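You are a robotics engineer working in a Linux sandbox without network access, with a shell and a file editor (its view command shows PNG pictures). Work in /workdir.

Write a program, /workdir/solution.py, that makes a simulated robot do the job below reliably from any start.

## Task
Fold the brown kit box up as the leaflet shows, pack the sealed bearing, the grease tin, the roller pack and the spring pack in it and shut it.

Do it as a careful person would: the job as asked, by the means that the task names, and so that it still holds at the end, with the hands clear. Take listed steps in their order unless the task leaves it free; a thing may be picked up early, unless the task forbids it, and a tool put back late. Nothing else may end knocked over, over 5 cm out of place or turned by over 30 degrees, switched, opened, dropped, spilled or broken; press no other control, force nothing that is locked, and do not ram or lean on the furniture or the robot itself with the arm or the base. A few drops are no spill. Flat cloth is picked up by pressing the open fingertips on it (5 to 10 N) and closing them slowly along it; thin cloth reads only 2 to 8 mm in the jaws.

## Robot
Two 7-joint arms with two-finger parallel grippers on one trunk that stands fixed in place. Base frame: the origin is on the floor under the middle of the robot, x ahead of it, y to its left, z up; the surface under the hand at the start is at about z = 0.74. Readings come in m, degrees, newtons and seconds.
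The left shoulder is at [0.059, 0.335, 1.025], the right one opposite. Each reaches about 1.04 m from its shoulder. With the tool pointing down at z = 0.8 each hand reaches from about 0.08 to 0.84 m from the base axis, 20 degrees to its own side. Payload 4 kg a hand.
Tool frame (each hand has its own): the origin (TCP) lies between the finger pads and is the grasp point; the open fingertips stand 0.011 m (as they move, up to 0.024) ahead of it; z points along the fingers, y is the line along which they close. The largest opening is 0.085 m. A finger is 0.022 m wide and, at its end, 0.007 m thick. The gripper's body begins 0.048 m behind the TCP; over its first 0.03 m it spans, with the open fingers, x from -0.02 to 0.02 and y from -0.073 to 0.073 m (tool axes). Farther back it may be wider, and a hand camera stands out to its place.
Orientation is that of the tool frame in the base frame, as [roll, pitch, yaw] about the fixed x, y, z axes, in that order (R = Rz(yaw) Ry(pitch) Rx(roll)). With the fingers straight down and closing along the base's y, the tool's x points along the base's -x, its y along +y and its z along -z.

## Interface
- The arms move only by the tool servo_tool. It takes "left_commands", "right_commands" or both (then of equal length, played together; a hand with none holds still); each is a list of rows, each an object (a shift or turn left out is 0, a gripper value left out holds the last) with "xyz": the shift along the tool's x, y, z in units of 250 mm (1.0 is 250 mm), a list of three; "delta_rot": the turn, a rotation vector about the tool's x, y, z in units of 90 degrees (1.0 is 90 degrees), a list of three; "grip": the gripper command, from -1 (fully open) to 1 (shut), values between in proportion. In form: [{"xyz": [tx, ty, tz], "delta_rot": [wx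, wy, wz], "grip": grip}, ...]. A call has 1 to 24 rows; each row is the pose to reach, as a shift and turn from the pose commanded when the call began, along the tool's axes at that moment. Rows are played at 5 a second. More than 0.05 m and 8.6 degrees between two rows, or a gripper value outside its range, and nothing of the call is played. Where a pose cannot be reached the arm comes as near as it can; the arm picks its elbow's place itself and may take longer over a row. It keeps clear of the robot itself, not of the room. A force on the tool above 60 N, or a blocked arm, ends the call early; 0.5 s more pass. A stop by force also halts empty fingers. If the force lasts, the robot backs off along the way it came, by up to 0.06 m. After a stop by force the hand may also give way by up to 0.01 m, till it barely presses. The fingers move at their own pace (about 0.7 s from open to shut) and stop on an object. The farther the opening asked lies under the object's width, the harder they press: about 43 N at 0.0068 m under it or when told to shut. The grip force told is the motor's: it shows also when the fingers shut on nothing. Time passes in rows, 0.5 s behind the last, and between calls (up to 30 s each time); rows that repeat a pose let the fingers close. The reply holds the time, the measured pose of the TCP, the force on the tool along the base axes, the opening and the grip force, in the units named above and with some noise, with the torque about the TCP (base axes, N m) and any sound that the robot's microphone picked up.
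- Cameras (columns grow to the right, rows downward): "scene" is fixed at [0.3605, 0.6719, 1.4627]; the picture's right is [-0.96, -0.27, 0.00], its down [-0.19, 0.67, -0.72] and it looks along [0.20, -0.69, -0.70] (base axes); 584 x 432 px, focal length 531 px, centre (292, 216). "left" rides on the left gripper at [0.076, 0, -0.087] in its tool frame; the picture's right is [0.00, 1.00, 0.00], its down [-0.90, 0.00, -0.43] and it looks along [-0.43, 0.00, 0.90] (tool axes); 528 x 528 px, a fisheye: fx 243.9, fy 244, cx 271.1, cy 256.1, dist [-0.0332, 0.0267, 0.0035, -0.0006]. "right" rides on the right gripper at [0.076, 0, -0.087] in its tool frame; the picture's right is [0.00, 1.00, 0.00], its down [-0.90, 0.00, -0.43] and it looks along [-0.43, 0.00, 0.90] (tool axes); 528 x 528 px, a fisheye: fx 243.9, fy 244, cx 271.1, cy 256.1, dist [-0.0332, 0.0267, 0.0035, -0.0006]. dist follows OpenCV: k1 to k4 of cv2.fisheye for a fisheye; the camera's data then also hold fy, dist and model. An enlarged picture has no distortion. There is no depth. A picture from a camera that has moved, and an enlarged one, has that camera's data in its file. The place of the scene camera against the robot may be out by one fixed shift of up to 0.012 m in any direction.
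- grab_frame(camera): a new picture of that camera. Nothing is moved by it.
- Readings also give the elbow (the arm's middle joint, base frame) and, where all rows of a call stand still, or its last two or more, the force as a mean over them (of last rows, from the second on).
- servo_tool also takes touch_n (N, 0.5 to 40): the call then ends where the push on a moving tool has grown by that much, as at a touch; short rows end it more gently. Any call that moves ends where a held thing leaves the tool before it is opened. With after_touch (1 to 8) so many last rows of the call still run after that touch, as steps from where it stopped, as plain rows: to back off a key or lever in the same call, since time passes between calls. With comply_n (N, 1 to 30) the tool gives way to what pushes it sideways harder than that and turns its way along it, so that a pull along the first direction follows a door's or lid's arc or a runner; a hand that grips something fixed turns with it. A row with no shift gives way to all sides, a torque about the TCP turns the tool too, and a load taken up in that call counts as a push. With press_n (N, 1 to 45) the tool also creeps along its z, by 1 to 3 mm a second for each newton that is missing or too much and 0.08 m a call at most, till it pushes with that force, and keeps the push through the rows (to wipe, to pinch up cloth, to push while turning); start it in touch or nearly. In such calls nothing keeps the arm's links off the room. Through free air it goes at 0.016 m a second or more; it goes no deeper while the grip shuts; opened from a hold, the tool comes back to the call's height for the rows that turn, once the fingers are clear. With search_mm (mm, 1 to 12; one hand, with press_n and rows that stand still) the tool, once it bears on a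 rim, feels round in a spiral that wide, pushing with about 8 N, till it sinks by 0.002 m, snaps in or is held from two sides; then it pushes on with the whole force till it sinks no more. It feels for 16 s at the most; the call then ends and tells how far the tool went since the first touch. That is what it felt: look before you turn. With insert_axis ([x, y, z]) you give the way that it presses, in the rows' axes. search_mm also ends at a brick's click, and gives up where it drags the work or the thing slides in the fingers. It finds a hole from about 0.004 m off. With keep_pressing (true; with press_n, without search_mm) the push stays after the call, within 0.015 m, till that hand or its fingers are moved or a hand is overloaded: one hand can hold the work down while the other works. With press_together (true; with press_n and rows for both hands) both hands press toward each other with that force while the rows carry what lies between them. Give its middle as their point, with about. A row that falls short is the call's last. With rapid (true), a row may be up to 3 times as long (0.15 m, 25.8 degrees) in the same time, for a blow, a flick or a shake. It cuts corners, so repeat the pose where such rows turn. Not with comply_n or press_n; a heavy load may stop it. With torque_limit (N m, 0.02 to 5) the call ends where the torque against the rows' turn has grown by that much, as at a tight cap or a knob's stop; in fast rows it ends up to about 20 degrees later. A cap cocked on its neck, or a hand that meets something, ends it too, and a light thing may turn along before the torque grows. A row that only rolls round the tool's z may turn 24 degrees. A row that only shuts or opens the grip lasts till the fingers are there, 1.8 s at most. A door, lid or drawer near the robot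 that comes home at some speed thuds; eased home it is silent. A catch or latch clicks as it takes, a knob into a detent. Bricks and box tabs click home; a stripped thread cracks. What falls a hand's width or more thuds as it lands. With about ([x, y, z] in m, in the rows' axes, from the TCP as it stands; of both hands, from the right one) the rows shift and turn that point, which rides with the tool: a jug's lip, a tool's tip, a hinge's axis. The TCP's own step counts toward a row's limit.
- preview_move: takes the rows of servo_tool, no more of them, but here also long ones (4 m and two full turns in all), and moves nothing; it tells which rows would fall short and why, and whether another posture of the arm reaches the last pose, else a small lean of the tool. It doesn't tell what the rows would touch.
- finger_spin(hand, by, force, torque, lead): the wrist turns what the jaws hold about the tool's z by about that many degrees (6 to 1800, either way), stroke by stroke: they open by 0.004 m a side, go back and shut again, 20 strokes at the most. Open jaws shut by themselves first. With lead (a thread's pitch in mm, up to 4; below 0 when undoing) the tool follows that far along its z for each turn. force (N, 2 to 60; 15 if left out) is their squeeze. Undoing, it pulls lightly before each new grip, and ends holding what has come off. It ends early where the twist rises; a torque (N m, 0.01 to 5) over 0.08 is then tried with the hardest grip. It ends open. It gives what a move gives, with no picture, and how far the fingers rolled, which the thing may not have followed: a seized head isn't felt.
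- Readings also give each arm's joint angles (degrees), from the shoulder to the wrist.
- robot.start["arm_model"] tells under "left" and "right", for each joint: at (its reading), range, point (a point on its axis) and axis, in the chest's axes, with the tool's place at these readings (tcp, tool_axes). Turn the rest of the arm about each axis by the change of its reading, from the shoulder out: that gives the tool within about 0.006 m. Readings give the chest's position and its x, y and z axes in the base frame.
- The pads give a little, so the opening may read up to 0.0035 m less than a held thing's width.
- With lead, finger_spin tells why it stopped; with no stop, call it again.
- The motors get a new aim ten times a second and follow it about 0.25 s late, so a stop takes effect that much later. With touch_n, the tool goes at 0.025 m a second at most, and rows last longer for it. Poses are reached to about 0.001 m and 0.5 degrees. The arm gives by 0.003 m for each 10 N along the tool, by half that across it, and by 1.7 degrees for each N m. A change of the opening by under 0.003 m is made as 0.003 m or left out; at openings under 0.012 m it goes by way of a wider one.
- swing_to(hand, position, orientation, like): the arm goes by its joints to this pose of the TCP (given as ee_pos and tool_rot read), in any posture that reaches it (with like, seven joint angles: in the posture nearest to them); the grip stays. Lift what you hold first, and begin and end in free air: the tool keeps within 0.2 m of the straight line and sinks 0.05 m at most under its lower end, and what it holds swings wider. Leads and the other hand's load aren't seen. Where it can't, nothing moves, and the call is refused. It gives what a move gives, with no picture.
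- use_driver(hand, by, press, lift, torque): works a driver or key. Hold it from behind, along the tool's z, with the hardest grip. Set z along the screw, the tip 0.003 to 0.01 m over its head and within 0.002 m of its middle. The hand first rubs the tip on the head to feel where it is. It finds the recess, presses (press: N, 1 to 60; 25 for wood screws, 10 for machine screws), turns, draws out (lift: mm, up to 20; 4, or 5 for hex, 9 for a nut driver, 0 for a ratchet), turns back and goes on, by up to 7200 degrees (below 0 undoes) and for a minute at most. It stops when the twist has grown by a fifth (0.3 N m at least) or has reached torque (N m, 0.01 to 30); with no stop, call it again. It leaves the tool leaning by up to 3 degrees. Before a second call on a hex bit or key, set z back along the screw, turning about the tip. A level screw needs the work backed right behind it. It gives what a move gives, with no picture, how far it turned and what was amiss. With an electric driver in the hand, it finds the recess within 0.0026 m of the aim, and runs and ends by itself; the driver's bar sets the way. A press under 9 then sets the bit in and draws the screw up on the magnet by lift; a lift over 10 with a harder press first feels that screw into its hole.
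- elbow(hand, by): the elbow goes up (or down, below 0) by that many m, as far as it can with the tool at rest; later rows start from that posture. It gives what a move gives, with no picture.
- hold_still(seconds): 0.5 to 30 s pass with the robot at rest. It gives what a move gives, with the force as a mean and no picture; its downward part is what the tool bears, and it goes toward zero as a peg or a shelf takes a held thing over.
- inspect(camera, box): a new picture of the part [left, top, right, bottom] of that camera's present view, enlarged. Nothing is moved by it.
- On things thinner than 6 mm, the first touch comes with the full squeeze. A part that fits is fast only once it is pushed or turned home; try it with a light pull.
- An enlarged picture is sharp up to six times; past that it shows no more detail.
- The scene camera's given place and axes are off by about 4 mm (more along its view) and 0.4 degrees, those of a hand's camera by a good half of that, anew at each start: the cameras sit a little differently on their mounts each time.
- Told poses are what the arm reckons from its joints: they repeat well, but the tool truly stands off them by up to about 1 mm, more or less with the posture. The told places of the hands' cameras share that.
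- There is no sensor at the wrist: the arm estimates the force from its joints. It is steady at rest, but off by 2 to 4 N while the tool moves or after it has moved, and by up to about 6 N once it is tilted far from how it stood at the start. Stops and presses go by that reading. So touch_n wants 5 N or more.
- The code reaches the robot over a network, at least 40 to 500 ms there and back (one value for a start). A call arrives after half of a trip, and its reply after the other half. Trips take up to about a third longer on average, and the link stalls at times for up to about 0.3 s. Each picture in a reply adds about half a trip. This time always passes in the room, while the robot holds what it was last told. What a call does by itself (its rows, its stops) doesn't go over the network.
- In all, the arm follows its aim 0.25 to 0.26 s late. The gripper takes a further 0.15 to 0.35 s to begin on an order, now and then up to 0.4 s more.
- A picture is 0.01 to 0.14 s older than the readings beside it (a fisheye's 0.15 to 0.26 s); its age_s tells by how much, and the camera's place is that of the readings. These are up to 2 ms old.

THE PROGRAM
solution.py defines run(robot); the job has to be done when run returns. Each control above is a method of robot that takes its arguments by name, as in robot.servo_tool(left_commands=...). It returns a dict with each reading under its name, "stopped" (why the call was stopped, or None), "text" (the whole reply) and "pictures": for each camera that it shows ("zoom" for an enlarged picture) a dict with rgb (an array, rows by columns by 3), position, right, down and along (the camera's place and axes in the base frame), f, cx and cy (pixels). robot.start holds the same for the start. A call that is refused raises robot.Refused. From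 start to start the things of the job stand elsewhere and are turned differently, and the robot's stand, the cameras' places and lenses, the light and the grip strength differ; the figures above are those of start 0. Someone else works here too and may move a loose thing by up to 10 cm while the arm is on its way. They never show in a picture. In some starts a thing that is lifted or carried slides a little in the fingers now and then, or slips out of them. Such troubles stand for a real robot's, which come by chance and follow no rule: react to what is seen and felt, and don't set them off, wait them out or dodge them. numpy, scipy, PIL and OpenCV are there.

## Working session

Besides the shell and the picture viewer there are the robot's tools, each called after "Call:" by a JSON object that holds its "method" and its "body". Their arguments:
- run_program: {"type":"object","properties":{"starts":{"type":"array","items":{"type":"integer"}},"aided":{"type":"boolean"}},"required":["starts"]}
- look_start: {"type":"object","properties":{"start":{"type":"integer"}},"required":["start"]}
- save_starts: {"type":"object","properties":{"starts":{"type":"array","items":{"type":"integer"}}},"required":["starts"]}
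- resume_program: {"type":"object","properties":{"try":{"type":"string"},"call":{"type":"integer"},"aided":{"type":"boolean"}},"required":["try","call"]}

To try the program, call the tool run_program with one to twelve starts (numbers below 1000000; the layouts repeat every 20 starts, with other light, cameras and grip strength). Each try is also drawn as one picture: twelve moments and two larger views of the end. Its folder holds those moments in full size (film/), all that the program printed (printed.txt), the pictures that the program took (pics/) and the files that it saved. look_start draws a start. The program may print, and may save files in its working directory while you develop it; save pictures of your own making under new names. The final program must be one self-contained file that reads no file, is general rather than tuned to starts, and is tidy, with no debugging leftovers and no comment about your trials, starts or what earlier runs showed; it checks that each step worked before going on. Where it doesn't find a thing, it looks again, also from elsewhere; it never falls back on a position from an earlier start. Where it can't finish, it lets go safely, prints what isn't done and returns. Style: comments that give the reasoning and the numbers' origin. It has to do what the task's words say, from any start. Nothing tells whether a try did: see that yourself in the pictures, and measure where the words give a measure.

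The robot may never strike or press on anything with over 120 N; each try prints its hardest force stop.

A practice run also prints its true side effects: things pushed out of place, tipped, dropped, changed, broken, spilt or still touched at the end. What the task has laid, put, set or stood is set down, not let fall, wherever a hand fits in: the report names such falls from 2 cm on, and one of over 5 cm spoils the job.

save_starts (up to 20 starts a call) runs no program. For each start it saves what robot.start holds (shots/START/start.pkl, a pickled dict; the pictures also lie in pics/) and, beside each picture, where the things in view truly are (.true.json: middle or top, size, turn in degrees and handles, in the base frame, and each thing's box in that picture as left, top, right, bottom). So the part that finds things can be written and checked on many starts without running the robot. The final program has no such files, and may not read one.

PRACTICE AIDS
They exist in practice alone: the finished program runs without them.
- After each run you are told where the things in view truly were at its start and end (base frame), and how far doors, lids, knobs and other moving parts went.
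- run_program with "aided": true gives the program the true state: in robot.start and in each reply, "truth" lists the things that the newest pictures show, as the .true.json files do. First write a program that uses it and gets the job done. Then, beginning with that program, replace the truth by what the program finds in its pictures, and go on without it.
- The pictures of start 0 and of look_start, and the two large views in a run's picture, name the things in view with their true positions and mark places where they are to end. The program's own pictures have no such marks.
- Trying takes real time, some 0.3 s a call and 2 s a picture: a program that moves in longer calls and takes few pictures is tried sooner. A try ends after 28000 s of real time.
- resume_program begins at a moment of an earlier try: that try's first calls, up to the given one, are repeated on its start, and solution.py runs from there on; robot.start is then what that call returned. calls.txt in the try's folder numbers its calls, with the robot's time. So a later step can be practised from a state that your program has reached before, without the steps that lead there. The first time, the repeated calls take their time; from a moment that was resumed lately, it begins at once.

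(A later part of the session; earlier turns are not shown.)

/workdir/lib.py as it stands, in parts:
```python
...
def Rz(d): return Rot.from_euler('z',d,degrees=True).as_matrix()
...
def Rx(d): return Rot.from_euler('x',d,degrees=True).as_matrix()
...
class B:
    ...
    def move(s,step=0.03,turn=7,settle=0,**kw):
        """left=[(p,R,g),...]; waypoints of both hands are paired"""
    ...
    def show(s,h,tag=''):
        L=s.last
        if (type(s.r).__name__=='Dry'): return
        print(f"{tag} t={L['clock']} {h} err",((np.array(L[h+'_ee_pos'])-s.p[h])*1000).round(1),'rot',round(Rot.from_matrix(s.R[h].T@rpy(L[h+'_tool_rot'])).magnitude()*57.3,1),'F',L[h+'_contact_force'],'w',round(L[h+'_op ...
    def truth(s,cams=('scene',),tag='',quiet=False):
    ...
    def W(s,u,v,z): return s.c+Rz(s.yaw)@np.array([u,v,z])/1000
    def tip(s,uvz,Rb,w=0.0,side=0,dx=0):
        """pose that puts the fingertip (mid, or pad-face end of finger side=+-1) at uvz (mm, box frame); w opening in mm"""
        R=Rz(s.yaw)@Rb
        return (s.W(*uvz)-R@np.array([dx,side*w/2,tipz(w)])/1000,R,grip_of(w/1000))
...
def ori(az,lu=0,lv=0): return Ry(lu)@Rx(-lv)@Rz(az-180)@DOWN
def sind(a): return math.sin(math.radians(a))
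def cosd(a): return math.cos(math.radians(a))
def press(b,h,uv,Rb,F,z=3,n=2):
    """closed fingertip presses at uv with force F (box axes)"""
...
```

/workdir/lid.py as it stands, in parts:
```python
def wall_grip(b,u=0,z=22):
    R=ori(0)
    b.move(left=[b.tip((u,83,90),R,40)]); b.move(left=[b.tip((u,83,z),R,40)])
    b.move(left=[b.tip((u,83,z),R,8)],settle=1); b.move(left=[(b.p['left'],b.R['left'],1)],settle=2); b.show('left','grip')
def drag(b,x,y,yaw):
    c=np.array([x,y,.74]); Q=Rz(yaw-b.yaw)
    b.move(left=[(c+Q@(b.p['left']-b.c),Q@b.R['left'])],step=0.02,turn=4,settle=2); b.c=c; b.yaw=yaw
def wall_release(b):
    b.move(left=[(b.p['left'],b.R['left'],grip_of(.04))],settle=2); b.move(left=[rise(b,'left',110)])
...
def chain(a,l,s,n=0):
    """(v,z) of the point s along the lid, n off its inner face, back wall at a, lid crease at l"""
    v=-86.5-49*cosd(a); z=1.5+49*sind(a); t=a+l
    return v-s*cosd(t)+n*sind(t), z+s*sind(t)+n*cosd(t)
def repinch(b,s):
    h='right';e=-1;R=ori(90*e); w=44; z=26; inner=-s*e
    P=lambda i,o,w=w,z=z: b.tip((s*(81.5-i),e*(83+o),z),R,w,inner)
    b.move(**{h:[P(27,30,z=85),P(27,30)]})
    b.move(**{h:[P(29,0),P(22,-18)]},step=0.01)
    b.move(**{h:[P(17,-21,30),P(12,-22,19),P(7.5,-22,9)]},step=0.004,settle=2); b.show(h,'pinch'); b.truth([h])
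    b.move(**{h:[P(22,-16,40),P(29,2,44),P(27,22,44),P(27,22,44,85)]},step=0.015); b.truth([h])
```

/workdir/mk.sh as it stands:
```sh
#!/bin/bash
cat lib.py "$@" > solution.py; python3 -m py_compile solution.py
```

Call:
{"method": "resume_program", "body": {"try": "033_start10", "call": 403, "aided": true}}

```text
start 10: the program ran to its end; ended at 527 s after 45 calls; force stops 0; side effects: kit box lid is still touched; picture: runs/034_start10/film.png
truly, at the start (base frame, m): brown kit box middle [0.488, 0.03, 0.741], turned -170.0 degrees; sealed bearing middle [0.623, 0.344, 0.749], turned -6.0 degrees; brown kit box inside top [0.489, 0.029, 0.743], turned -170.0 degrees; grease tin middle [0.513, 0.323, 0.75], turned -162.0 degrees; roller pack middle [0.538, -0.351, 0.751], turned 155.0 degrees; spring pack middle [0.738, -0.27, 0.751], turned -7.0 degrees; brown kit box inner wall middle [0.459, 0.194, 0.741], turned to 0.0 degrees (shut 90.0, open 0.0); brown kit box wall top middle [0.464, 0.167, 0.741], turned to -0.0 degrees (shut 90.0, open 0.0); brown kit box front wall middle [0.469, 0.14, 0.741], turned to -0.0 degrees (shut 90.0, open 0.0); brown kit box left front ear middle [0.573, 0.16, 0.741], turned to -0.0 degrees (shut 90.0, open 0.0); brown kit box right front ear middle [0.364, 0.122, 0.741], turned to -0.0 degrees (shut 90.0, open 0.0); brown kit box right back ear middle [0.404, -0.097, 0.741], turned to 0.0 degrees (shut 90.0, open 0.0); brown kit box right lid wing middle [0.433, -0.204, 0.741], turned to 0.0 degrees (shut 90.0, open 0.0); brown kit box back wall middle [0.508, -0.079, 0.741], turned to -0.0 degrees (shut 90.0, open 0.0); brown kit box lid middle [0.527, -0.183, 0.741], turned to 0.0 degrees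 (shut 90.0, open 0.0); brown kit box left side middle [0.593, 0.049, 0.741], turned to 0.0 degrees (shut 90.0, open 0.0)
truly, at the end (base frame, m): brown kit box middle [0.503, 0.233, 0.741], turned -180.0 degrees; sealed bearing middle [0.623, 0.344, 0.749], turned -6.0 degrees; grease tin middle [0.514, 0.346, 0.75], turned -165.0 degrees; roller pack middle [0.538, -0.351, 0.751], turned 155.0 degrees; brown kit box lid middle [0.503, 0.218, 0.83], turned to 60.5 degrees (shut 90.0, open 0.0); brown kit box lid flap middle [0.502, 0.3, 0.853], turned to 86.6 degrees (shut 90.0, open 0.0); brown kit box right lid wing middle [0.426, 0.23, 0.815], turned to 89.4 degrees (shut 90.0, open 0.0); brown kit box left lid wing middle [0.58, 0.231, 0.815], turned to 88.2 degrees (shut 90.0, open 0.0); brown kit box back wall middle [0.503, 0.147, 0.766], turned to 90.5 degrees (shut 90.0, open 0.0); brown kit box wall top middle [0.502, 0.317, 0.791], turned to 87.0 degrees (shut 90.0, open 0.0); brown kit box right side middle [0.421, 0.232, 0.766], turned to 89.2 degrees (shut 90.0, open 0.0); brown kit box left side middle [0.585, 0.234, 0.766], turned to 89.2 degrees (shut 90.0, open 0.0); brown kit box left back ear middle [0.558, 0.151, 0.766], turned to 91.0 degrees (shut 90.0, open 0.0); brown kit box front wall middle [0.502, 0.32, 0.766], turned to 89.4 degrees (shut 90.0, open 0.0); box leaflet middle [0.86, 0.067, 0.873], turned -83.0 degrees
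truly, parts that move: brown kit box inner wall turns from 90 (shut) to 0 (open) degrees: 0 at the start, 0 to 92.2 on the way, 92.1 at the end; brown kit box wall top turns from 90 (shut) to 0 (open) degrees: -0 at the start, -0 to 88.8 on the way, 87 at the end; brown kit box front wall turns from 90 (shut) to 0 (open) degrees: -0 at the start, -0 to 90.5 on the way, 89.4 at the end; brown kit box left front ear turns from 90 (shut) to 0 (open) degrees: -0 at the start, -0 to 90 on the way, 89.6 at the end; brown kit box right front ear turns from 90 (shut) to 0 (open) degrees: -0 at the start, -0 to 89.7 on the way, 89.7 at the end; brown kit box right back ear turns from 90 (shut) to 0 (open) degrees: 0 at the start, 0 to 169.1 on the way, 95.3 at the end; brown kit box right lid wing turns from 90 (shut) to 0 (open) degrees: 0 at the start, 0 to 89.4 on the way, 89.4 at the end; brown kit box back wall turns from 90 (shut) to 0 (open) degrees: -0 at the start, -0 to 90.6 on the way, 90.5 at the end
  T  ([0.5, 0.171], 0.0, 0) Lw=88 lid=6 flap=87 Rb=96 Rw=89
  T  ([0.5, 0.171], 0.0, 0) Lw=88 lid=10 flap=87 Rw=89
25,0 t=501.3 right err [ 0.1 -0.8  0.2] rot 0.3 F [1.1, -2.3, -1.4] w 0.0
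  T  ([0.5, 0.171], 0.0, 0) Lw=88 lid=18 flap=87 Rb=96 Rw=89
45,0 t=503.8 right err [ 0.1 -0.4 -0.5] rot 0.2 F [0.2, -1.2, -2.2] w 0.0
  T  ([0.5, 0.17], 0.0, 1) Lw=88 lid=26 flap=87 Rb=96 Rw=89
65,0 t=506.4 right err [ 0.2 -0.5 -0.2] rot 0.1 F [0.6, -1.5, -1.1] w 0.0
  T  ([0.5, 0.171], 0.0, 1) Lw=88 lid=27 flap=87 Rb=96 Rw=89
88,0 t=509.1 right err [ 0.  -0.5 -1. ] rot 0.4 F [-0.2, -1.3, -1.1] w 0.0
  T  ([0.5, 0.17], 0.0, 0) Lw=88 lid=26 flap=87 Rb=96 Rw=89
90,20 t=518.1 right err [-0.3 -0.4 -0.6] rot 0.3 F [1.0, -0.8, 0.3] w 0.0
  T  ([0.501, 0.219], 0.0, 0) B=70 Lb=90 Lw=88 lid=23 flap=87 Rb=95 Rw=89
90,35 t=520.8 right err [-0.3 -0.5 -0.9] rot 0.4 F [0.0, -0.3, 0.6] w 0.0
  T  ([0.501, 0.228], 0.0, 0) B=90 Lb=90 Lw=88 lid=28 flap=87 Rb=95 Rw=89
90,45 t=522.6 right err [-0.1  0.1 -1.3] rot 0.3 F [0.2, -1.6, 0.3] w 0.0
  T  ([0.502, 0.231], 0.3, 0) B=90 Lb=91 Lw=88 lid=40 flap=87 Rb=95 Rw=89
90,55 t=524.7 right err [ 0.  -0.8 -1.5] rot 0.3 F [-1.4, -0.6, 1.8] w 0.0
  T  ([0.502, 0.232], 0.3, 0) B=91 Lb=91 Lw=88 lid=51 flap=87 Rb=95 Rw=89
90,65 t=526.6 right err [ 0.1 -0.5 -1. ] rot 0.2 F [1.1, -0.8, 1.8] w 0.0
  T  ([0.503, 0.233], 0.3, 0) B=90 Lb=91 Lw=88 lid=60 flap=87 Rw=89
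```

```bash
cd /workdir; tail -1 runs/034_start10/calls.txt; cat > e1.py <<'E'
ONLY=("B","lid","Lw","Rw","flap","Lb","Rb")
def run(robot):
    b=B(robot); b.truth(['left','right']); b.g['left']=1
    Rr=ori(0,0,-20); Rl=ori(0,0,25)
    Q=lambda l,s=100: b.tip((0,*chain(90,l,s,-4)),Rr,0)
    b.move(left=[b.tip((0,130,130),Rl,0)]); b.move(left=[b.tip((0,100,60),Rl,0)])
    b.move(right=[Q(66),Q(72)],settle=1,step=.01); b.show('right'); b.truth(['right','scene'])
    b.move(left=[b.tip((0,80,58),Rl,0)],settle=1,step=.01); b.show('left'); b.truth(['right','scene','left'])
    for l in (75,78,81):
        b.move(right=[Q(l)],settle=1,step=.01); b.show('right'); b.truth(['right','scene'])
    b.move(left=[b.tip((0,100,62),Rl,0),b.tip((0,140,130),Rl,0)],settle=1); b.truth(['right','scene','left'])
    for l in (84,87,90,92,94):
        b.move(right=[Q(l)],settle=1,step=.01); b.show('right'); b.truth(['right','scene'])
    for l in (88,80,60):
        b.move(right=[Q(l)],settle=1,step=.01); b.show('right'); b.truth(['right','scene'])
    robot.hold_still(seconds=10); b.truth(['right','scene','left'])
E
./mk.sh tray.py lid.py e1.py
```

```text
448 527.1 s grab_frame
```

Call:
{"method": "resume_program", "body": {"try": "034_start10", "call": 448, "aided": true}}

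```text
start 10: the program ran to its end; ended at 567 s after 52 calls; force stops 0; side effects: kit box lid is still touched; picture: runs/035_start10/film.png
truly, at the start (base frame, m): brown kit box middle [0.488, 0.03, 0.741], turned -170.0 degrees; sealed bearing middle [0.623, 0.344, 0.749], turned -6.0 degrees; brown kit box inside top [0.489, 0.029, 0.743], turned -170.0 degrees; grease tin middle [0.513, 0.323, 0.75], turned -162.0 degrees; roller pack middle [0.538, -0.351, 0.751], turned 155.0 degrees; spring pack middle [0.738, -0.27, 0.751], turned -7.0 degrees; brown kit box inner wall middle [0.459, 0.194, 0.741], turned to 0.0 degrees (shut 90.0, open 0.0); brown kit box wall top middle [0.464, 0.167, 0.741], turned to -0.0 degrees (shut 90.0, open 0.0); brown kit box front wall middle [0.469, 0.14, 0.741], turned to -0.0 degrees (shut 90.0, open 0.0); brown kit box left front ear middle [0.573, 0.16, 0.741], turned to -0.0 degrees (shut 90.0, open 0.0); brown kit box right front ear middle [0.364, 0.122, 0.741], turned to -0.0 degrees (shut 90.0, open 0.0); brown kit box right back ear middle [0.404, -0.097, 0.741], turned to 0.0 degrees (shut 90.0, open 0.0); brown kit box right lid wing middle [0.433, -0.204, 0.741], turned to 0.0 degrees (shut 90.0, open 0.0); brown kit box back wall middle [0.508, -0.079, 0.741], turned to -0.0 degrees (shut 90.0, open 0.0); brown kit box lid middle [0.527, -0.183, 0.741], turned to 0.0 degrees (shut 90.0, open 0.0); brown kit box left side middle [0.593, 0.049, 0.741], turned to 0.0 degrees (shut 90.0, open 0.0)
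truly, at the end (base frame, m): brown kit box middle [0.503, 0.237, 0.741], turned -180.0 degrees; sealed bearing middle [0.623, 0.344, 0.749], turned -6.0 degrees; brown kit box inside top [0.503, 0.235, 0.743], turned -180.0 degrees; grease tin middle [0.514, 0.35, 0.75], turned -165.0 degrees; roller pack middle [0.538, -0.351, 0.751], turned 155.0 degrees; spring pack middle [0.738, -0.27, 0.751], turned -7.0 degrees; brown kit box lid middle [0.503, 0.216, 0.83], turned to 67.0 degrees (shut 90.0, open 0.0); brown kit box lid flap middle [0.503, 0.297, 0.852], turned to 91.3 degrees (shut 90.0, open 0.0); brown kit box right lid wing middle [0.426, 0.228, 0.815], turned to 89.3 degrees (shut 90.0, open 0.0); brown kit box left lid wing middle [0.581, 0.228, 0.815], turned to 88.2 degrees (shut 90.0, open 0.0); brown kit box wall top middle [0.503, 0.32, 0.791], turned to 87.0 degrees (shut 90.0, open 0.0); brown kit box back wall middle [0.503, 0.148, 0.766], turned to 83.7 degrees (shut 90.0, open 0.0); brown kit box right side middle [0.422, 0.237, 0.766], turned to 89.6 degrees (shut 90.0, open 0.0); brown kit box left side middle [0.585, 0.237, 0.766], turned to 89.4 degrees (shut 90.0, open 0.0); brown kit box left back ear middle [0.558, 0.153, 0.766], turned to 89.3 degrees (shut 90.0, open 0.0); brown kit box front wall middle [0.503, 0.324, 0.766], turned to 89.4 degrees (shut 90.0, open 0.0)
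truly, parts that move: brown kit box inner wall turns from 90 (shut) to 0 (open) degrees: 0 at the start, 0 to 92.2 on the way, 92.1 at the end; brown kit box wall top turns from 90 (shut) to 0 (open) degrees: -0 at the start, -0 to 88.5 on the way, 87 at the end; brown kit box front wall turns from 90 (shut) to 0 (open) degrees: -0 at the start, -0 to 90.5 on the way, 89.4 at the end; brown kit box left front ear turns from 90 (shut) to 0 (open) degrees: -0 at the start, -0 to 90 on the way, 89.6 at the end; brown kit box right front ear turns from 90 (shut) to 0 (open) degrees: -0 at the start, -0 to 90 on the way, 89.6 at the end; brown kit box right back ear turns from 90 (shut) to 0 (open) degrees: 0 at the start, 0 to 95.9 on the way, 95.3 at the end; brown kit box right lid wing turns from 90 (shut) to 0 (open) degrees: 0 at the start, 0 to 89.4 on the way, 89.3 at the end; brown kit box back wall turns from 90 (shut) to 0 (open) degrees: -0 at the start, -0 to 90.6 on the way, 83.7 at the end
  T  ([0.503, 0.233], 0.3, 0) B=90 Lb=91 Lw=88 lid=60 flap=87 Rb=95 Rw=89
 t=533.8 right err [ 0.2  0.3 -0.1] rot 0.2 F [0.7, -1.0, 1.5] w 0.0
  T  ([0.503, 0.237], 0.0, 0) B=90 Lb=91 Lw=88 lid=70 flap=87 Rb=95 Rw=89
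 t=535.5 left err [-0.2 -0.1 -0.4] rot 0.2 F [1.0, 2.0, -2.1] w 0.0
  T  ([0.503, 0.237], 0.0, 0) B=90 Lb=91 Lw=88 lid=69 flap=104 Rw=89
 t=537.2 right err [-0.1 -0.3  0.3] rot 0.3 F [0.1, -1.4, 1.6] w 0.0
  T  ([0.503, 0.237], 0.0, 0) B=90 Lb=91 Lw=88 lid=73 flap=104 Rw=89
 t=538.6 right err [0.1 0.6 0.5] rot 0.3 F [-0.2, -0.5, 3.1] w 0.0
  T  ([0.503, 0.237], 0.0, 0) B=90 Lb=91 Lw=88 lid=77 flap=106 Rw=89
 t=540.1 right err [ 0.4 -1.   1.3] rot 0.4 F [-0.1, -1.8, 4.6] w 0.0
  T  ([0.503, 0.237], 0.0, 0) B=90 Lw=88 lid=80 flap=106 Rw=89
  T  ([0.503, 0.237], 0.0, 0) B=90 Lb=91 Lw=88 lid=80 flap=96 Rw=89
 t=543.9 right err [ 0.  -0.1  0.2] rot 0.3 F [-0.1, 0.5, 1.8] w 0.0
  T  ([0.503, 0.237], 0.0, 0) B=90 Lb=91 Lw=88 lid=83 flap=95 Rw=89
 t=545.4 right err [-0.2  0.1 -0.8] rot 0.3 F [-0.2, 0.2, 1.3] w 0.0
  T  ([0.503, 0.237], 0.0, 0) B=90 Lb=91 Lw=88 lid=86 flap=93 Rw=89
 t=546.9 right err [-0.1 -0.1 -0.1] rot 0.3 F [-0.3, 0.6, 1.1] w 0.0
  T  ([0.503, 0.237], 0.0, 0) B=90 Lw=88 lid=89 flap=91 Rw=89
 t=548.3 right err [-0.2  0.1  0.2] rot 0.3 F [-0.6, 1.2, 2.1] w 0.0
  T  ([0.503, 0.237], 0.0, 0) B=90 Lw=88 lid=91 flap=91 Rw=89
 t=549.8 right err [-0.2  0.   2.4] rot 0.3 F [-0.9, 0.6, 4.4] w 0.0
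  T  ([0.503, 0.237], 0.0, 0) B=90 Lw=88 lid=92 flap=91 Rw=89
 t=551.5 right err [ 0.4 -0.  -0.2] rot 0.3 F [-0.2, 0.6, -2.1] w 0.0
  T  ([0.503, 0.237], 0.0, 0) B=89 Lb=90 Lw=88 lid=89 flap=91 Rw=89
 t=553.2 right err [0.4 0.5 0.3] rot 0.3 F [0.0, 1.0, -1.5] w 0.0
  T  ([0.503, 0.237], 0.0, 0) B=87 Lb=90 Lw=88 lid=83 flap=92 Rw=89
 t=555.4 right err [ 0.3 -0.3 -0.2] rot 0.3 F [0.7, 1.5, -2.1] w 0.0
  T  ([0.503, 0.237], 0.0, 0) B=84 Lb=89 Lw=88 lid=67 flap=91 Rw=89
  T  ([0.503, 0.237], 0.0, 0) B=84 Lb=89 Lw=88 lid=67 flap=91 Rw=89
```

```bash
cd /workdir
cat > lay.py <<'E'
import json,glob,numpy as np,cv2
TP=json.load(open('true_poses.json'))
OUT=[(81.5,187.5),(81.5,142),(127,142),(129.3,83),(129.3,-83),(127,-138),(81.5,-138),(85,-144),(105,-163),(117,-188),(117,-276),(71,-298),(60,-338.4)]
OUT=np.array(OUT+[(-u,v) for u,v in OUT[::-1]],float)
edge=[.405,.425,.255,.41,.245,.395,.35,.31,.405,.24,.345,.35,.40,.31,.355,.395,.34,.40,.245,.245]
ims=[];ITEMS={}
for i in range(20):
    x,y,a=TP[i]; T={}
    for f in glob.glob(f'shots/{i}/pics/*.true.json'):
        d=json.load(open(f))
        for t in (d if isinstance(d,list) else d['things']): T[t['name']]=t
    c,s=np.cos(np.radians(a)),np.sin(np.radians(a)); R=np.array([[c,-s],[s,c]])
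    im=np.full((400,500,3),255,np.uint8); P=lambda p:(int(250-p[1]*450),int(400-(p[0]-.15)*450))
    cv2.polylines(im,[np.array([P(R@o/1000+[x,y]) for o in OUT])],True,(60,100,150),2)
    cv2.line(im,P((edge[i],.6)),P((edge[i],-.6)),(0,150,0)); cv2.line(im,P((.15,0)),P((1,0)),(200,200,200))
    o=f'{i:2d} ({x:.2f},{y:5.2f},{a:4.0f}) '
    for n,col in (('sealed bearing',(0,0,0)),('grease tin',(0,200,230)),('roller pack',(200,80,0)),('spring pack',(0,120,255)),('box leaflet',(0,0,255))):
        if n not in T: o+=' '*18; continue
        t=T[n]; p=np.array(t['centre'][:2]); uv=R.T@(p-[x,y])*1000; ITEMS.setdefault(i,{})[n]=t
        if 'pack' in n or 'leaf' in n:
            w=np.radians(t['yaw']); Q=np.array([[np.cos(w),-np.sin(w)],[np.sin(w),np.cos(w)]]); h=np.array(t['size'][:2])/2
            cv2.polylines(im,[np.array([P(Q@(h*k)+p) for k in ((1,1),(1,-1),(-1,-1),(-1,1))])],True,col,2)
        else: cv2.circle(im,P(p),11,col,2)
        o+=f' {n[:4]}({uv[0]:4.0f},{uv[1]:4.0f})  '
    print(o); cv2.putText(im,str(i),(5,20),0,.7,(0,0,0),2); cv2.rectangle(im,(0,0),(499,399),(0,0,0)); ims.append(im)
cv2.imwrite('pics/a.png',cv2.resize(np.vstack([np.hstack(ims[k:k+5]) for k in range(0,20,5)]),None,fx=.75,fy=.75,interpolation=cv2.INTER_AREA))
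E
python3 lay.py
```

```text
 0 (0.55, 0.05,  11)  seal( -51, 254)   grea(  42, 244)   roll(-121,-398)   spri(  -3,-410)                    
 1 (0.59,-0.05, -13)  seal(-153, 260)   grea(  12, 274)   roll( 115,-358)   spri( 189,-270)                    
 2 (0.44, 0.01,   9)  seal( -65, 274)   grea( 158, 220)   roll( 204,-394)   spri(-183,-360)                    
 3 (0.57, 0.02, -28)  seal(  11, 265)   grea(-231, 147)   roll(  79,-364)   spri( 231,-338)                    
 4 (0.53, 0.19,  -0)  seal(-228, 204)   grea( -47, 283)   roll(-212,-340)   spri(  22,-429)                    
 5 (0.58, 0.03,  22)  seal(  65, 370)   grea( 150, 322)   roll(-183,-146)   spri(-225,-239)                    
 6 (0.53, 0.16, -16)  seal(-137, 193)   grea( 165, 173)   roll(  76,-446)   spri(   1,-380)                    
 7 (0.46, 0.09, -27)  seal(-177, 152)   grea(  95, 279)   roll(  83,-381)   spri( 219,-305)   box ( 352,  58)  
 8 (0.59, 0.17, -12)  seal(-141, 197)   grea( 134, 213)   roll( -57,-395)   spri( 271,-362)                    
 9 (0.44, 0.06, -32)  seal(-120, 274)   grea( 136, 287)   roll( 117,-398)   spri( 220,-206)                    
10 (0.49, 0.03,  10)  seal( 188, 285)   grea(  76, 284)   roll( -18,-384)   spri( 193,-339)                    
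11 (0.48,-0.01,  17)  seal( 100, 279)   grea( 296, 106)   roll(  52,-406)   spri(-139,-333)                    
12 (0.55, 0.03, -25)  seal(-171, 181)   grea(  90, 296)   roll( 290,-205)   spri( 275,-299)                    
13 (0.45, 0.11, -41)  seal(-224, 157)   grea(-162, 242)   roll( 328,-229)   spri( 174,-262)   box ( 365, 117)  
14 (0.58,-0.01,  -4)  seal(  85, 316)   grea(-147, 284)   roll(-105,-335)   spri(-161,-147)                    
15 (0.56,-0.00, -14)  seal(-111, 265)   grea( 164, 324)   roll( 263,-210)   spri( 190,-254)                    
16 (0.54,-0.03,  28)  seal(  40, 319)   grea( 273, 176)   roll(-250,-242)   spri(-144,-338)                    
17 (0.63,-0.03,  13)  seal( 263, 167)   grea(   7, 360)   roll(-217,-323)   spri( -28,-376)                    
18 (0.41, 0.05, -26)  seal(-170, 164)   grea(  -7, 279)   roll( 244,-380)   spri( 338,-285)   box ( 285, 161)  
19 (0.48, 0.07,   8)  seal( -95, 340)   grea(   5, 315)   roll( 151,-276)   spri(-179, -63)   box ( 315, -31)  
```

View /workdir/pics/a.png

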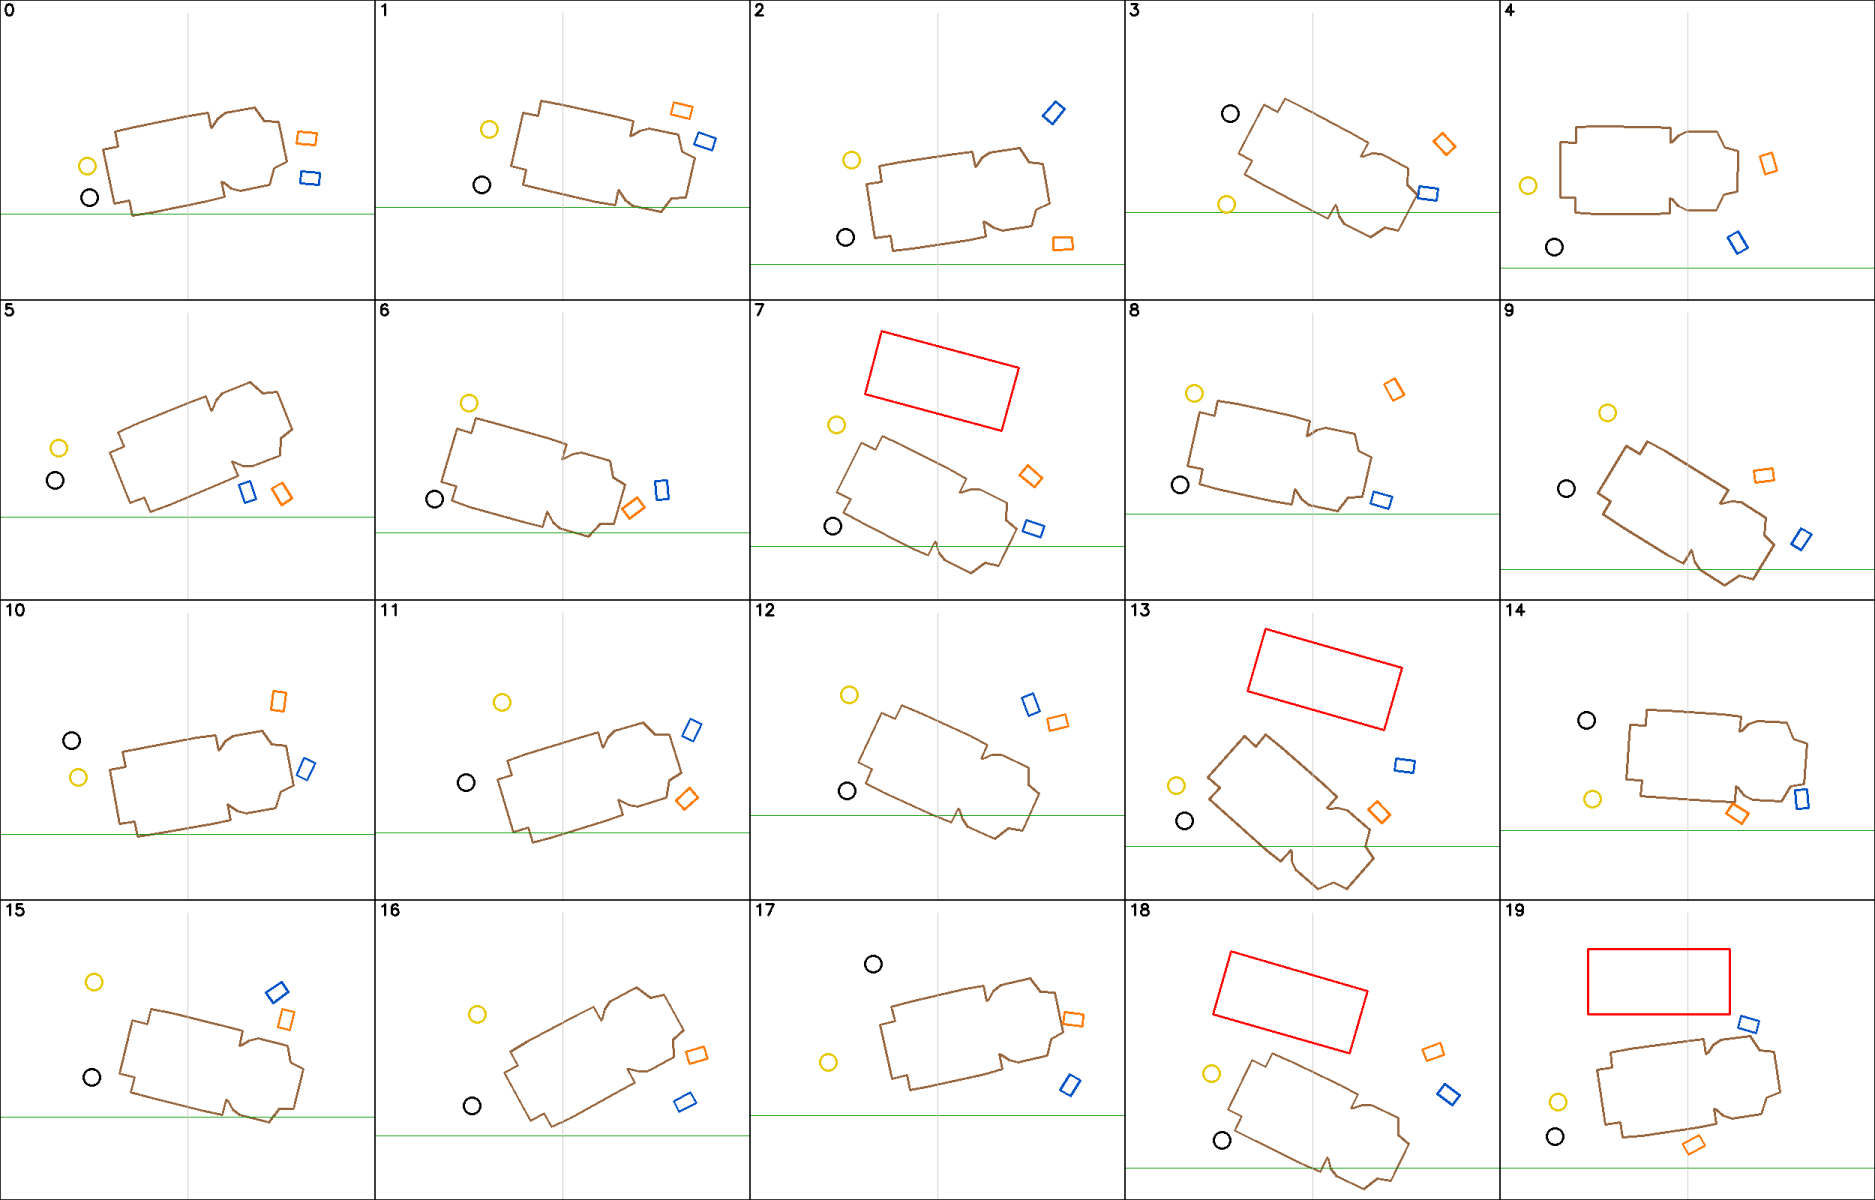

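```bash
cd /workdir; cat >> lid.py <<'E'
def tilt(b,a,p0,R0):
    piv=b.W(0,88,0); Q=Rz(b.yaw)@Rx(-a)@Rz(-b.yaw)
    return (piv+Q@(p0-piv),Q@R0)
def raise_lid(b,s=175):
    p0,R0=b.p['left'],b.R['left']; R=ori(0,0,-45)
    b.move(left=[tilt(b,9,p0,R0)],right=[b.tip((0,-365,110),R,0)],turn=3)
    b.move(right=[b.tip((0,-360,14),R,0),b.tip((0,-135.5-s,14),R,0)]); b.truth(['right','left','scene'])
    b.move(left=[(p0,R0)],right=[b.tip((0,*chain(12,0,s,-9)),R,0)],turn=3,settle=1); b.truth(['right','left','scene'])
    for a,lean in ((25,-45),(45,-40),(65,-30),(80,-25),(96,-20)):
        b.move(right=[b.tip((0,*chain(a,0,s,-9)),ori(0,0,lean),0)],settle=1,step=.015); b.show('right',f'{a}'); b.truth(['left','scene','right'])
E
cat > e1.py <<'E'
ONLY=("B","lid","Lw","Rw","flap","Lb","Rb")
def run(robot):
    b=B(robot); b.truth(['left','right'])
    b.move(left=[b.tip((0,83,120),ori(0),40)],right=[b.tip((0,-320,120),ori(0),0)]); wall_grip(b)
    raise_lid(b)
    b.move(right=[b.tip((0,*chain(a,0,175,-9)),ori(0,0,-30),0) for a in (80,60,45,30)]+[b.tip((0,-360,110),ori(0,0,-30),0)],step=.02); b.truth(['left','scene','right'])
    wall_release(b); R=ori(0,0,35)
    b.move(left=[b.tip((0,-60,130),R,0)])
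    for a in (45,30,20,10):
        b.move(left=[b.tip((0,*chain(a,0,55,8)),R,0)],settle=1); b.show('left',f'{a}'); b.truth(['left','scene','right'])
    press(b,'left',(0,-190),R,(0,-4,24)); b.truth(['left','scene','right'])
    b.move(left=[b.tip((0,-170,60),R,0),b.tip((0,-100,130),R,0)],step=.01); b.truth(['left','scene','right'])
E
./mk.sh tray.py lid.py e1.py
```

```text
(no output)
```

Call:
{"method": "resume_program", "body": {"try": "029_start10", "call": 271, "aided": true}}

```text
start 10: the program ran to its end; ended at 433 s after 70 calls; force stops 0; side effects: none; picture: runs/036_start10/film.png
truly, at the start (base frame, m): brown kit box middle [0.488, 0.03, 0.741], turned -170.0 degrees; sealed bearing middle [0.623, 0.344, 0.749], turned -6.0 degrees; brown kit box inside top [0.489, 0.029, 0.743], turned -170.0 degrees; grease tin middle [0.513, 0.323, 0.75], turned -162.0 degrees; roller pack middle [0.538, -0.351, 0.751], turned 155.0 degrees; spring pack middle [0.738, -0.27, 0.751], turned -7.0 degrees; brown kit box inner wall middle [0.459, 0.194, 0.741], turned to 0.0 degrees (shut 90.0, open 0.0); brown kit box wall top middle [0.464, 0.167, 0.741], turned to -0.0 degrees (shut 90.0, open 0.0); brown kit box front wall middle [0.469, 0.14, 0.741], turned to -0.0 degrees (shut 90.0, open 0.0); brown kit box left front ear middle [0.573, 0.16, 0.741], turned to -0.0 degrees (shut 90.0, open 0.0); brown kit box right front ear middle [0.364, 0.122, 0.741], turned to -0.0 degrees (shut 90.0, open 0.0); brown kit box right back ear middle [0.404, -0.097, 0.741], turned to 0.0 degrees (shut 90.0, open 0.0); brown kit box right lid wing middle [0.433, -0.204, 0.741], turned to 0.0 degrees (shut 90.0, open 0.0); brown kit box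 back wall middle [0.508, -0.079, 0.741], turned to -0.0 degrees (shut 90.0, open 0.0); brown kit box lid middle [0.527, -0.183, 0.741], turned to 0.0 degrees (shut 90.0, open 0.0); brown kit box left side middle [0.593, 0.049, 0.741], turned to 0.0 degrees (shut 90.0, open 0.0)
truly, at the end (base frame, m): brown kit box middle [0.498, 0.17, 0.741], turned 180.0 degrees; sealed bearing middle [0.623, 0.344, 0.749], turned -6.0 degrees; brown kit box inside top [0.498, 0.168, 0.743], turned 180.0 degrees; grease tin middle [0.513, 0.323, 0.75], turned -162.0 degrees; roller pack middle [0.538, -0.351, 0.751], turned 155.0 degrees; spring pack middle [0.738, -0.27, 0.751], turned -7.0 degrees; brown kit box lid flap middle [0.497, -0.141, 0.794], turned to 1.2 degrees (shut 90.0, open 0.0); brown kit box right back ear middle [0.443, 0.082, 0.766], turned to 79.7 degrees (shut 90.0, open 0.0); brown kit box left back ear middle [0.552, 0.087, 0.766], turned to 90.2 degrees (shut 90.0, open 0.0); brown kit box back wall middle [0.498, 0.059, 0.742], turned to 1.1 degrees (shut 90.0, open 0.0); brown kit box right side middle [0.417, 0.17, 0.766], turned to 89.3 degrees (shut 90.0, open 0.0); brown kit box left side middle [0.58, 0.17, 0.766], turned to 89.4 degrees (shut 90.0, open 0.0); brown kit box lid middle [0.498, -0.044, 0.765], turned to 15.1 degrees (shut 90.0, open 0.0); brown kit box right lid wing middle [0.421, -0.042, 0.784], turned to 89.4 degrees (shut 90.0, open 0.0); brown kit box left lid wing middle [0.575, -0.042, 0.784], turned to 88.3 degrees (shut 90.0, open 0.0); brown kit box wall top middle [0.499, 0.253, 0.791], turned to 89.1 degrees (shut 90.0, open 0.0)
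truly, parts that move: brown kit box inner wall turns from 90 (shut) to 0 (open) degrees: 0 at the start, 0 to 90 on the way, 90 at the end; brown kit box wall top turns from 90 (shut) to 0 (open) degrees: -0 at the start, -0 to 91 on the way, 89.1 at the end; brown kit box front wall turns from 90 (shut) to 0 (open) degrees: -0 at the start, -0 to 90.5 on the way, 89.4 at the end; brown kit box left front ear turns from 90 (shut) to 0 (open) degrees: -0 at the start, -0 to 90 on the way, 89.6 at the end; brown kit box right front ear turns from 90 (shut) to 0 (open) degrees: -0 at the start, -0 to 89.6 on the way, 89.6 at the end; brown kit box right back ear turns from 90 (shut) to 0 (open) degrees: 0 at the start, 0 to 79.7 on the way, 79.7 at the end; brown kit box right lid wing turns from 90 (shut) to 0 (open) degrees: 0 at the start, 0 to 89.5 on the way, 89.4 at the end; brown kit box back wall turns from 90 (shut) to 0 (open) degrees: -0 at the start, -0.1 to 1.4 on the way, 1.1 at the end
  T  ([0.5, 0.17], 0.0, 0) Lb=90 Lw=88 Rb=79 Rw=90
grip t=383.4 left err [ 0.8 -0.1 -1.2] rot 0.3 F [1.4, 2.0, -0.6] w 9.7
  T  ([0.498, 0.177], 0.0, 8) Lb=90 Lw=88 Rb=79 Rw=90
  T  ([0.498, 0.175], 0.0, 0) Lb=90 Lw=88 lid=13 flap=3 Rb=79 Rw=90
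25 t=393.9 right err [-0.2 -0.2  0. ] rot 0.5 F [0.8, -2.4, -2.6] w 0.0
  T  ([0.498, 0.17], -0.3, 0) Lb=90 Lw=88 lid=17 flap=3 Rw=90
45 t=396.6 right err [-0.3 -0.3  0.4] rot 0.5 F [0.2, -1.2, -2.9] w 0.0
  T  ([0.498, 0.169], 0.0, 1) Lb=90 Lw=88 lid=34 flap=3 Rw=90
65 t=399.2 right err [ 0.4 -1.3  1. ] rot 0.5 F [0.2, -1.6, -1.4] w 0.0
  T  ([0.498, 0.169], 0.0, 1) Lb=90 Lw=88 lid=56 flap=2 Rw=90
80 t=401.8 right err [ 0.3 -0.8  0.8] rot 0.6 F [0.7, -1.4, -1.2] w 0.0
  T  ([0.498, 0.169], 0.0, 0) Lb=90 Lw=88 Rb=80 Rw=90
96 t=404.2 right err [ 0.7 -0.6  0.4] rot 0.4 F [0.3, -1.6, -1.2] w 0.0
  T  ([0.498, 0.169], 0.0, 0) Lb=90 Lw=88 Rb=80 Rw=90
  T  ([0.498, 0.17], 0.0, 0) Lb=90 lid=18 Rb=80 Rw=90
45 t=416.5 left err [-0.2  0.  -1.3] rot 0.1 F [1.4, 1.8, -3.7] w 0.0
  T  ([0.498, 0.17], 0.0, 0) Lb=90 Lw=88 lid=18 Rb=80 Rw=90
30 t=418.2 left err [ 0.1  0.3 -1. ] rot 0.1 F [0.4, 0.8, -0.4] w 0.0
  T  ([0.498, 0.17], 0.0, 0) Lb=90 Lw=88 lid=18 Rb=80 Rw=90
20 t=419.9 left err [-0.3  0.2 -1.2] rot 0.1 F [-0.4, 0.4, -1.0] w 0.0
  T  ([0.498, 0.17], 0.0, 0) Lb=90 Lw=88 lid=18 Rb=80 Rw=90
10 t=421.5 left err [-0.2  0.1 -1.1] rot 0.1 F [1.6, -0.2, -1.2] w 0.0
  T  ([0.498, 0.17], 0.0, 0) Lb=90 Lw=88 lid=18 Rb=80 Rw=90
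press t=427.7 left err [ 1.1 -4.8 10.7] rot 1.2 F [0.8, -2.7, 20.0] w 0.0
  T  ([0.498, 0.167], 0.0, 11) Lb=90 Lw=88 lid=10 Rb=80 Rw=89
  T  ([0.498, 0.17], 0.0, 0) Lb=90 Lw=88 lid=15 Rb=80 Rw=89
```

```bash
cd /workdir
cat >> lid.py <<'E'
def wing_pose(b,sg,a,th,s=128,w=0,ao=None,beta=15,d=20):
    o=a if ao is None else ao
    S=np.array([0,-cosd(o),sind(o)]); N=np.array([0,sind(o),cosd(o)]); Wd=np.array([sg*cosd(th),0,0])+N*sind(th)
    z=-(S*cosd(beta)+Wd*sind(beta)); x=sg*(Wd*cosd(beta)-S*sind(beta))
    R=np.array([x,np.cross(z,x),z]).T
    return b.tip(np.array([sg*77,*chain(a,0,128)])+Wd*d-z*(s-128),R,w)
def fold_wing(b,sg,rest=42,a=60):
    b.move(right=[wing_pose(b,sg,rest,0,215,70,a)]); b.truth(['right'])
    b.move(right=[wing_pose(b,sg,rest,0,128,70,a),wing_pose(b,sg,a,0,128,30)],step=.02); b.truth(['right'])
    b.move(right=[wing_pose(b,sg,a,0,128,0)],settle=2); b.show('right','q'); b.truth(['right'])
    for th in (30,60,95,50):
        b.move(right=[wing_pose(b,sg,a,th)],turn=5,settle=1); b.show('right',f'{th}'); b.truth(['right','left'])
    b.move(right=[wing_pose(b,sg,a,50,w=40)],settle=1);b.move(right=[wing_pose(b,sg,rest,50,128,50,a),wing_pose(b,sg,rest,50,215,50,a)]); b.truth(['right','left'])
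def flap_pose(b,a,th,d=15,w=0,ao=None,u=-25):
    t=(a if ao is None else ao)+th
    return b.tip((u,*(np.array(chain(a,0,163))+d*np.array([-cosd(t),sind(t)]))),ori(0,0,t-90),w)
def fold_flap(b,rest=42):
    b.move(right=[flap_pose(b,rest,0,90,70,55)]); b.truth(['right'])
    b.move(right=[flap_pose(b,rest,0,15,70,55),flap_pose(b,55,0,15,30)],step=.02)
    b.move(right=[flap_pose(b,55,0)],settle=2); b.show('right','q'); b.truth(['right'])
    for a,th in ((50,25),(42,50),(36,75),(32,103),(38,75),(42,52)):
        b.move(right=[flap_pose(b,a,th)],turn=5,settle=1); b.show('right',f'{th}'); b.truth(['right','left'])
    b.move(right=[flap_pose(b,42,52,w=40)],settle=1); b.move(right=[flap_pose(b,42,52,90,40)]); b.truth(['right','left','scene'])
E
python3 - <<'E'
s=open('lid.py').read()
s=s.replace("def wall_grip(b,u=0,z=22):\n    R=ori(0)","def wall_grip(b,u=0,z=22,lu=0):\n    R=ori(0,lu)")
open('lid.py','w').write(s)
E
cat > e1.py <<'E'
ONLY=("B","lid","Lw","Rw","flap")
def run(robot):
    b=B(robot); b.truth(['left','right'])
    wall_grip(b,15,22,15); drag(b,.50,.08,0); b.truth(['left','right'])
    repinch(b,-1); b.move(right=[b.tip((0,-320,120),ori(0),0)])
    raise_lid(b)
    b.move(right=[b.tip((0,*chain(a,0,175,-9)),ori(0,0,-30),0) for a in (80,60,45,30)]+[b.tip((0,-360,110),ori(0,0,-30),0),b.tip((0,-340,240),ori(0,0,-30),0)],step=.02); b.truth(['left','scene','right'])
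    fold_wing(b,1); fold_wing(b,-1); fold_flap(b)
E
./mk.sh tray.py lid.py e1.py
```

```text
(no output)
```

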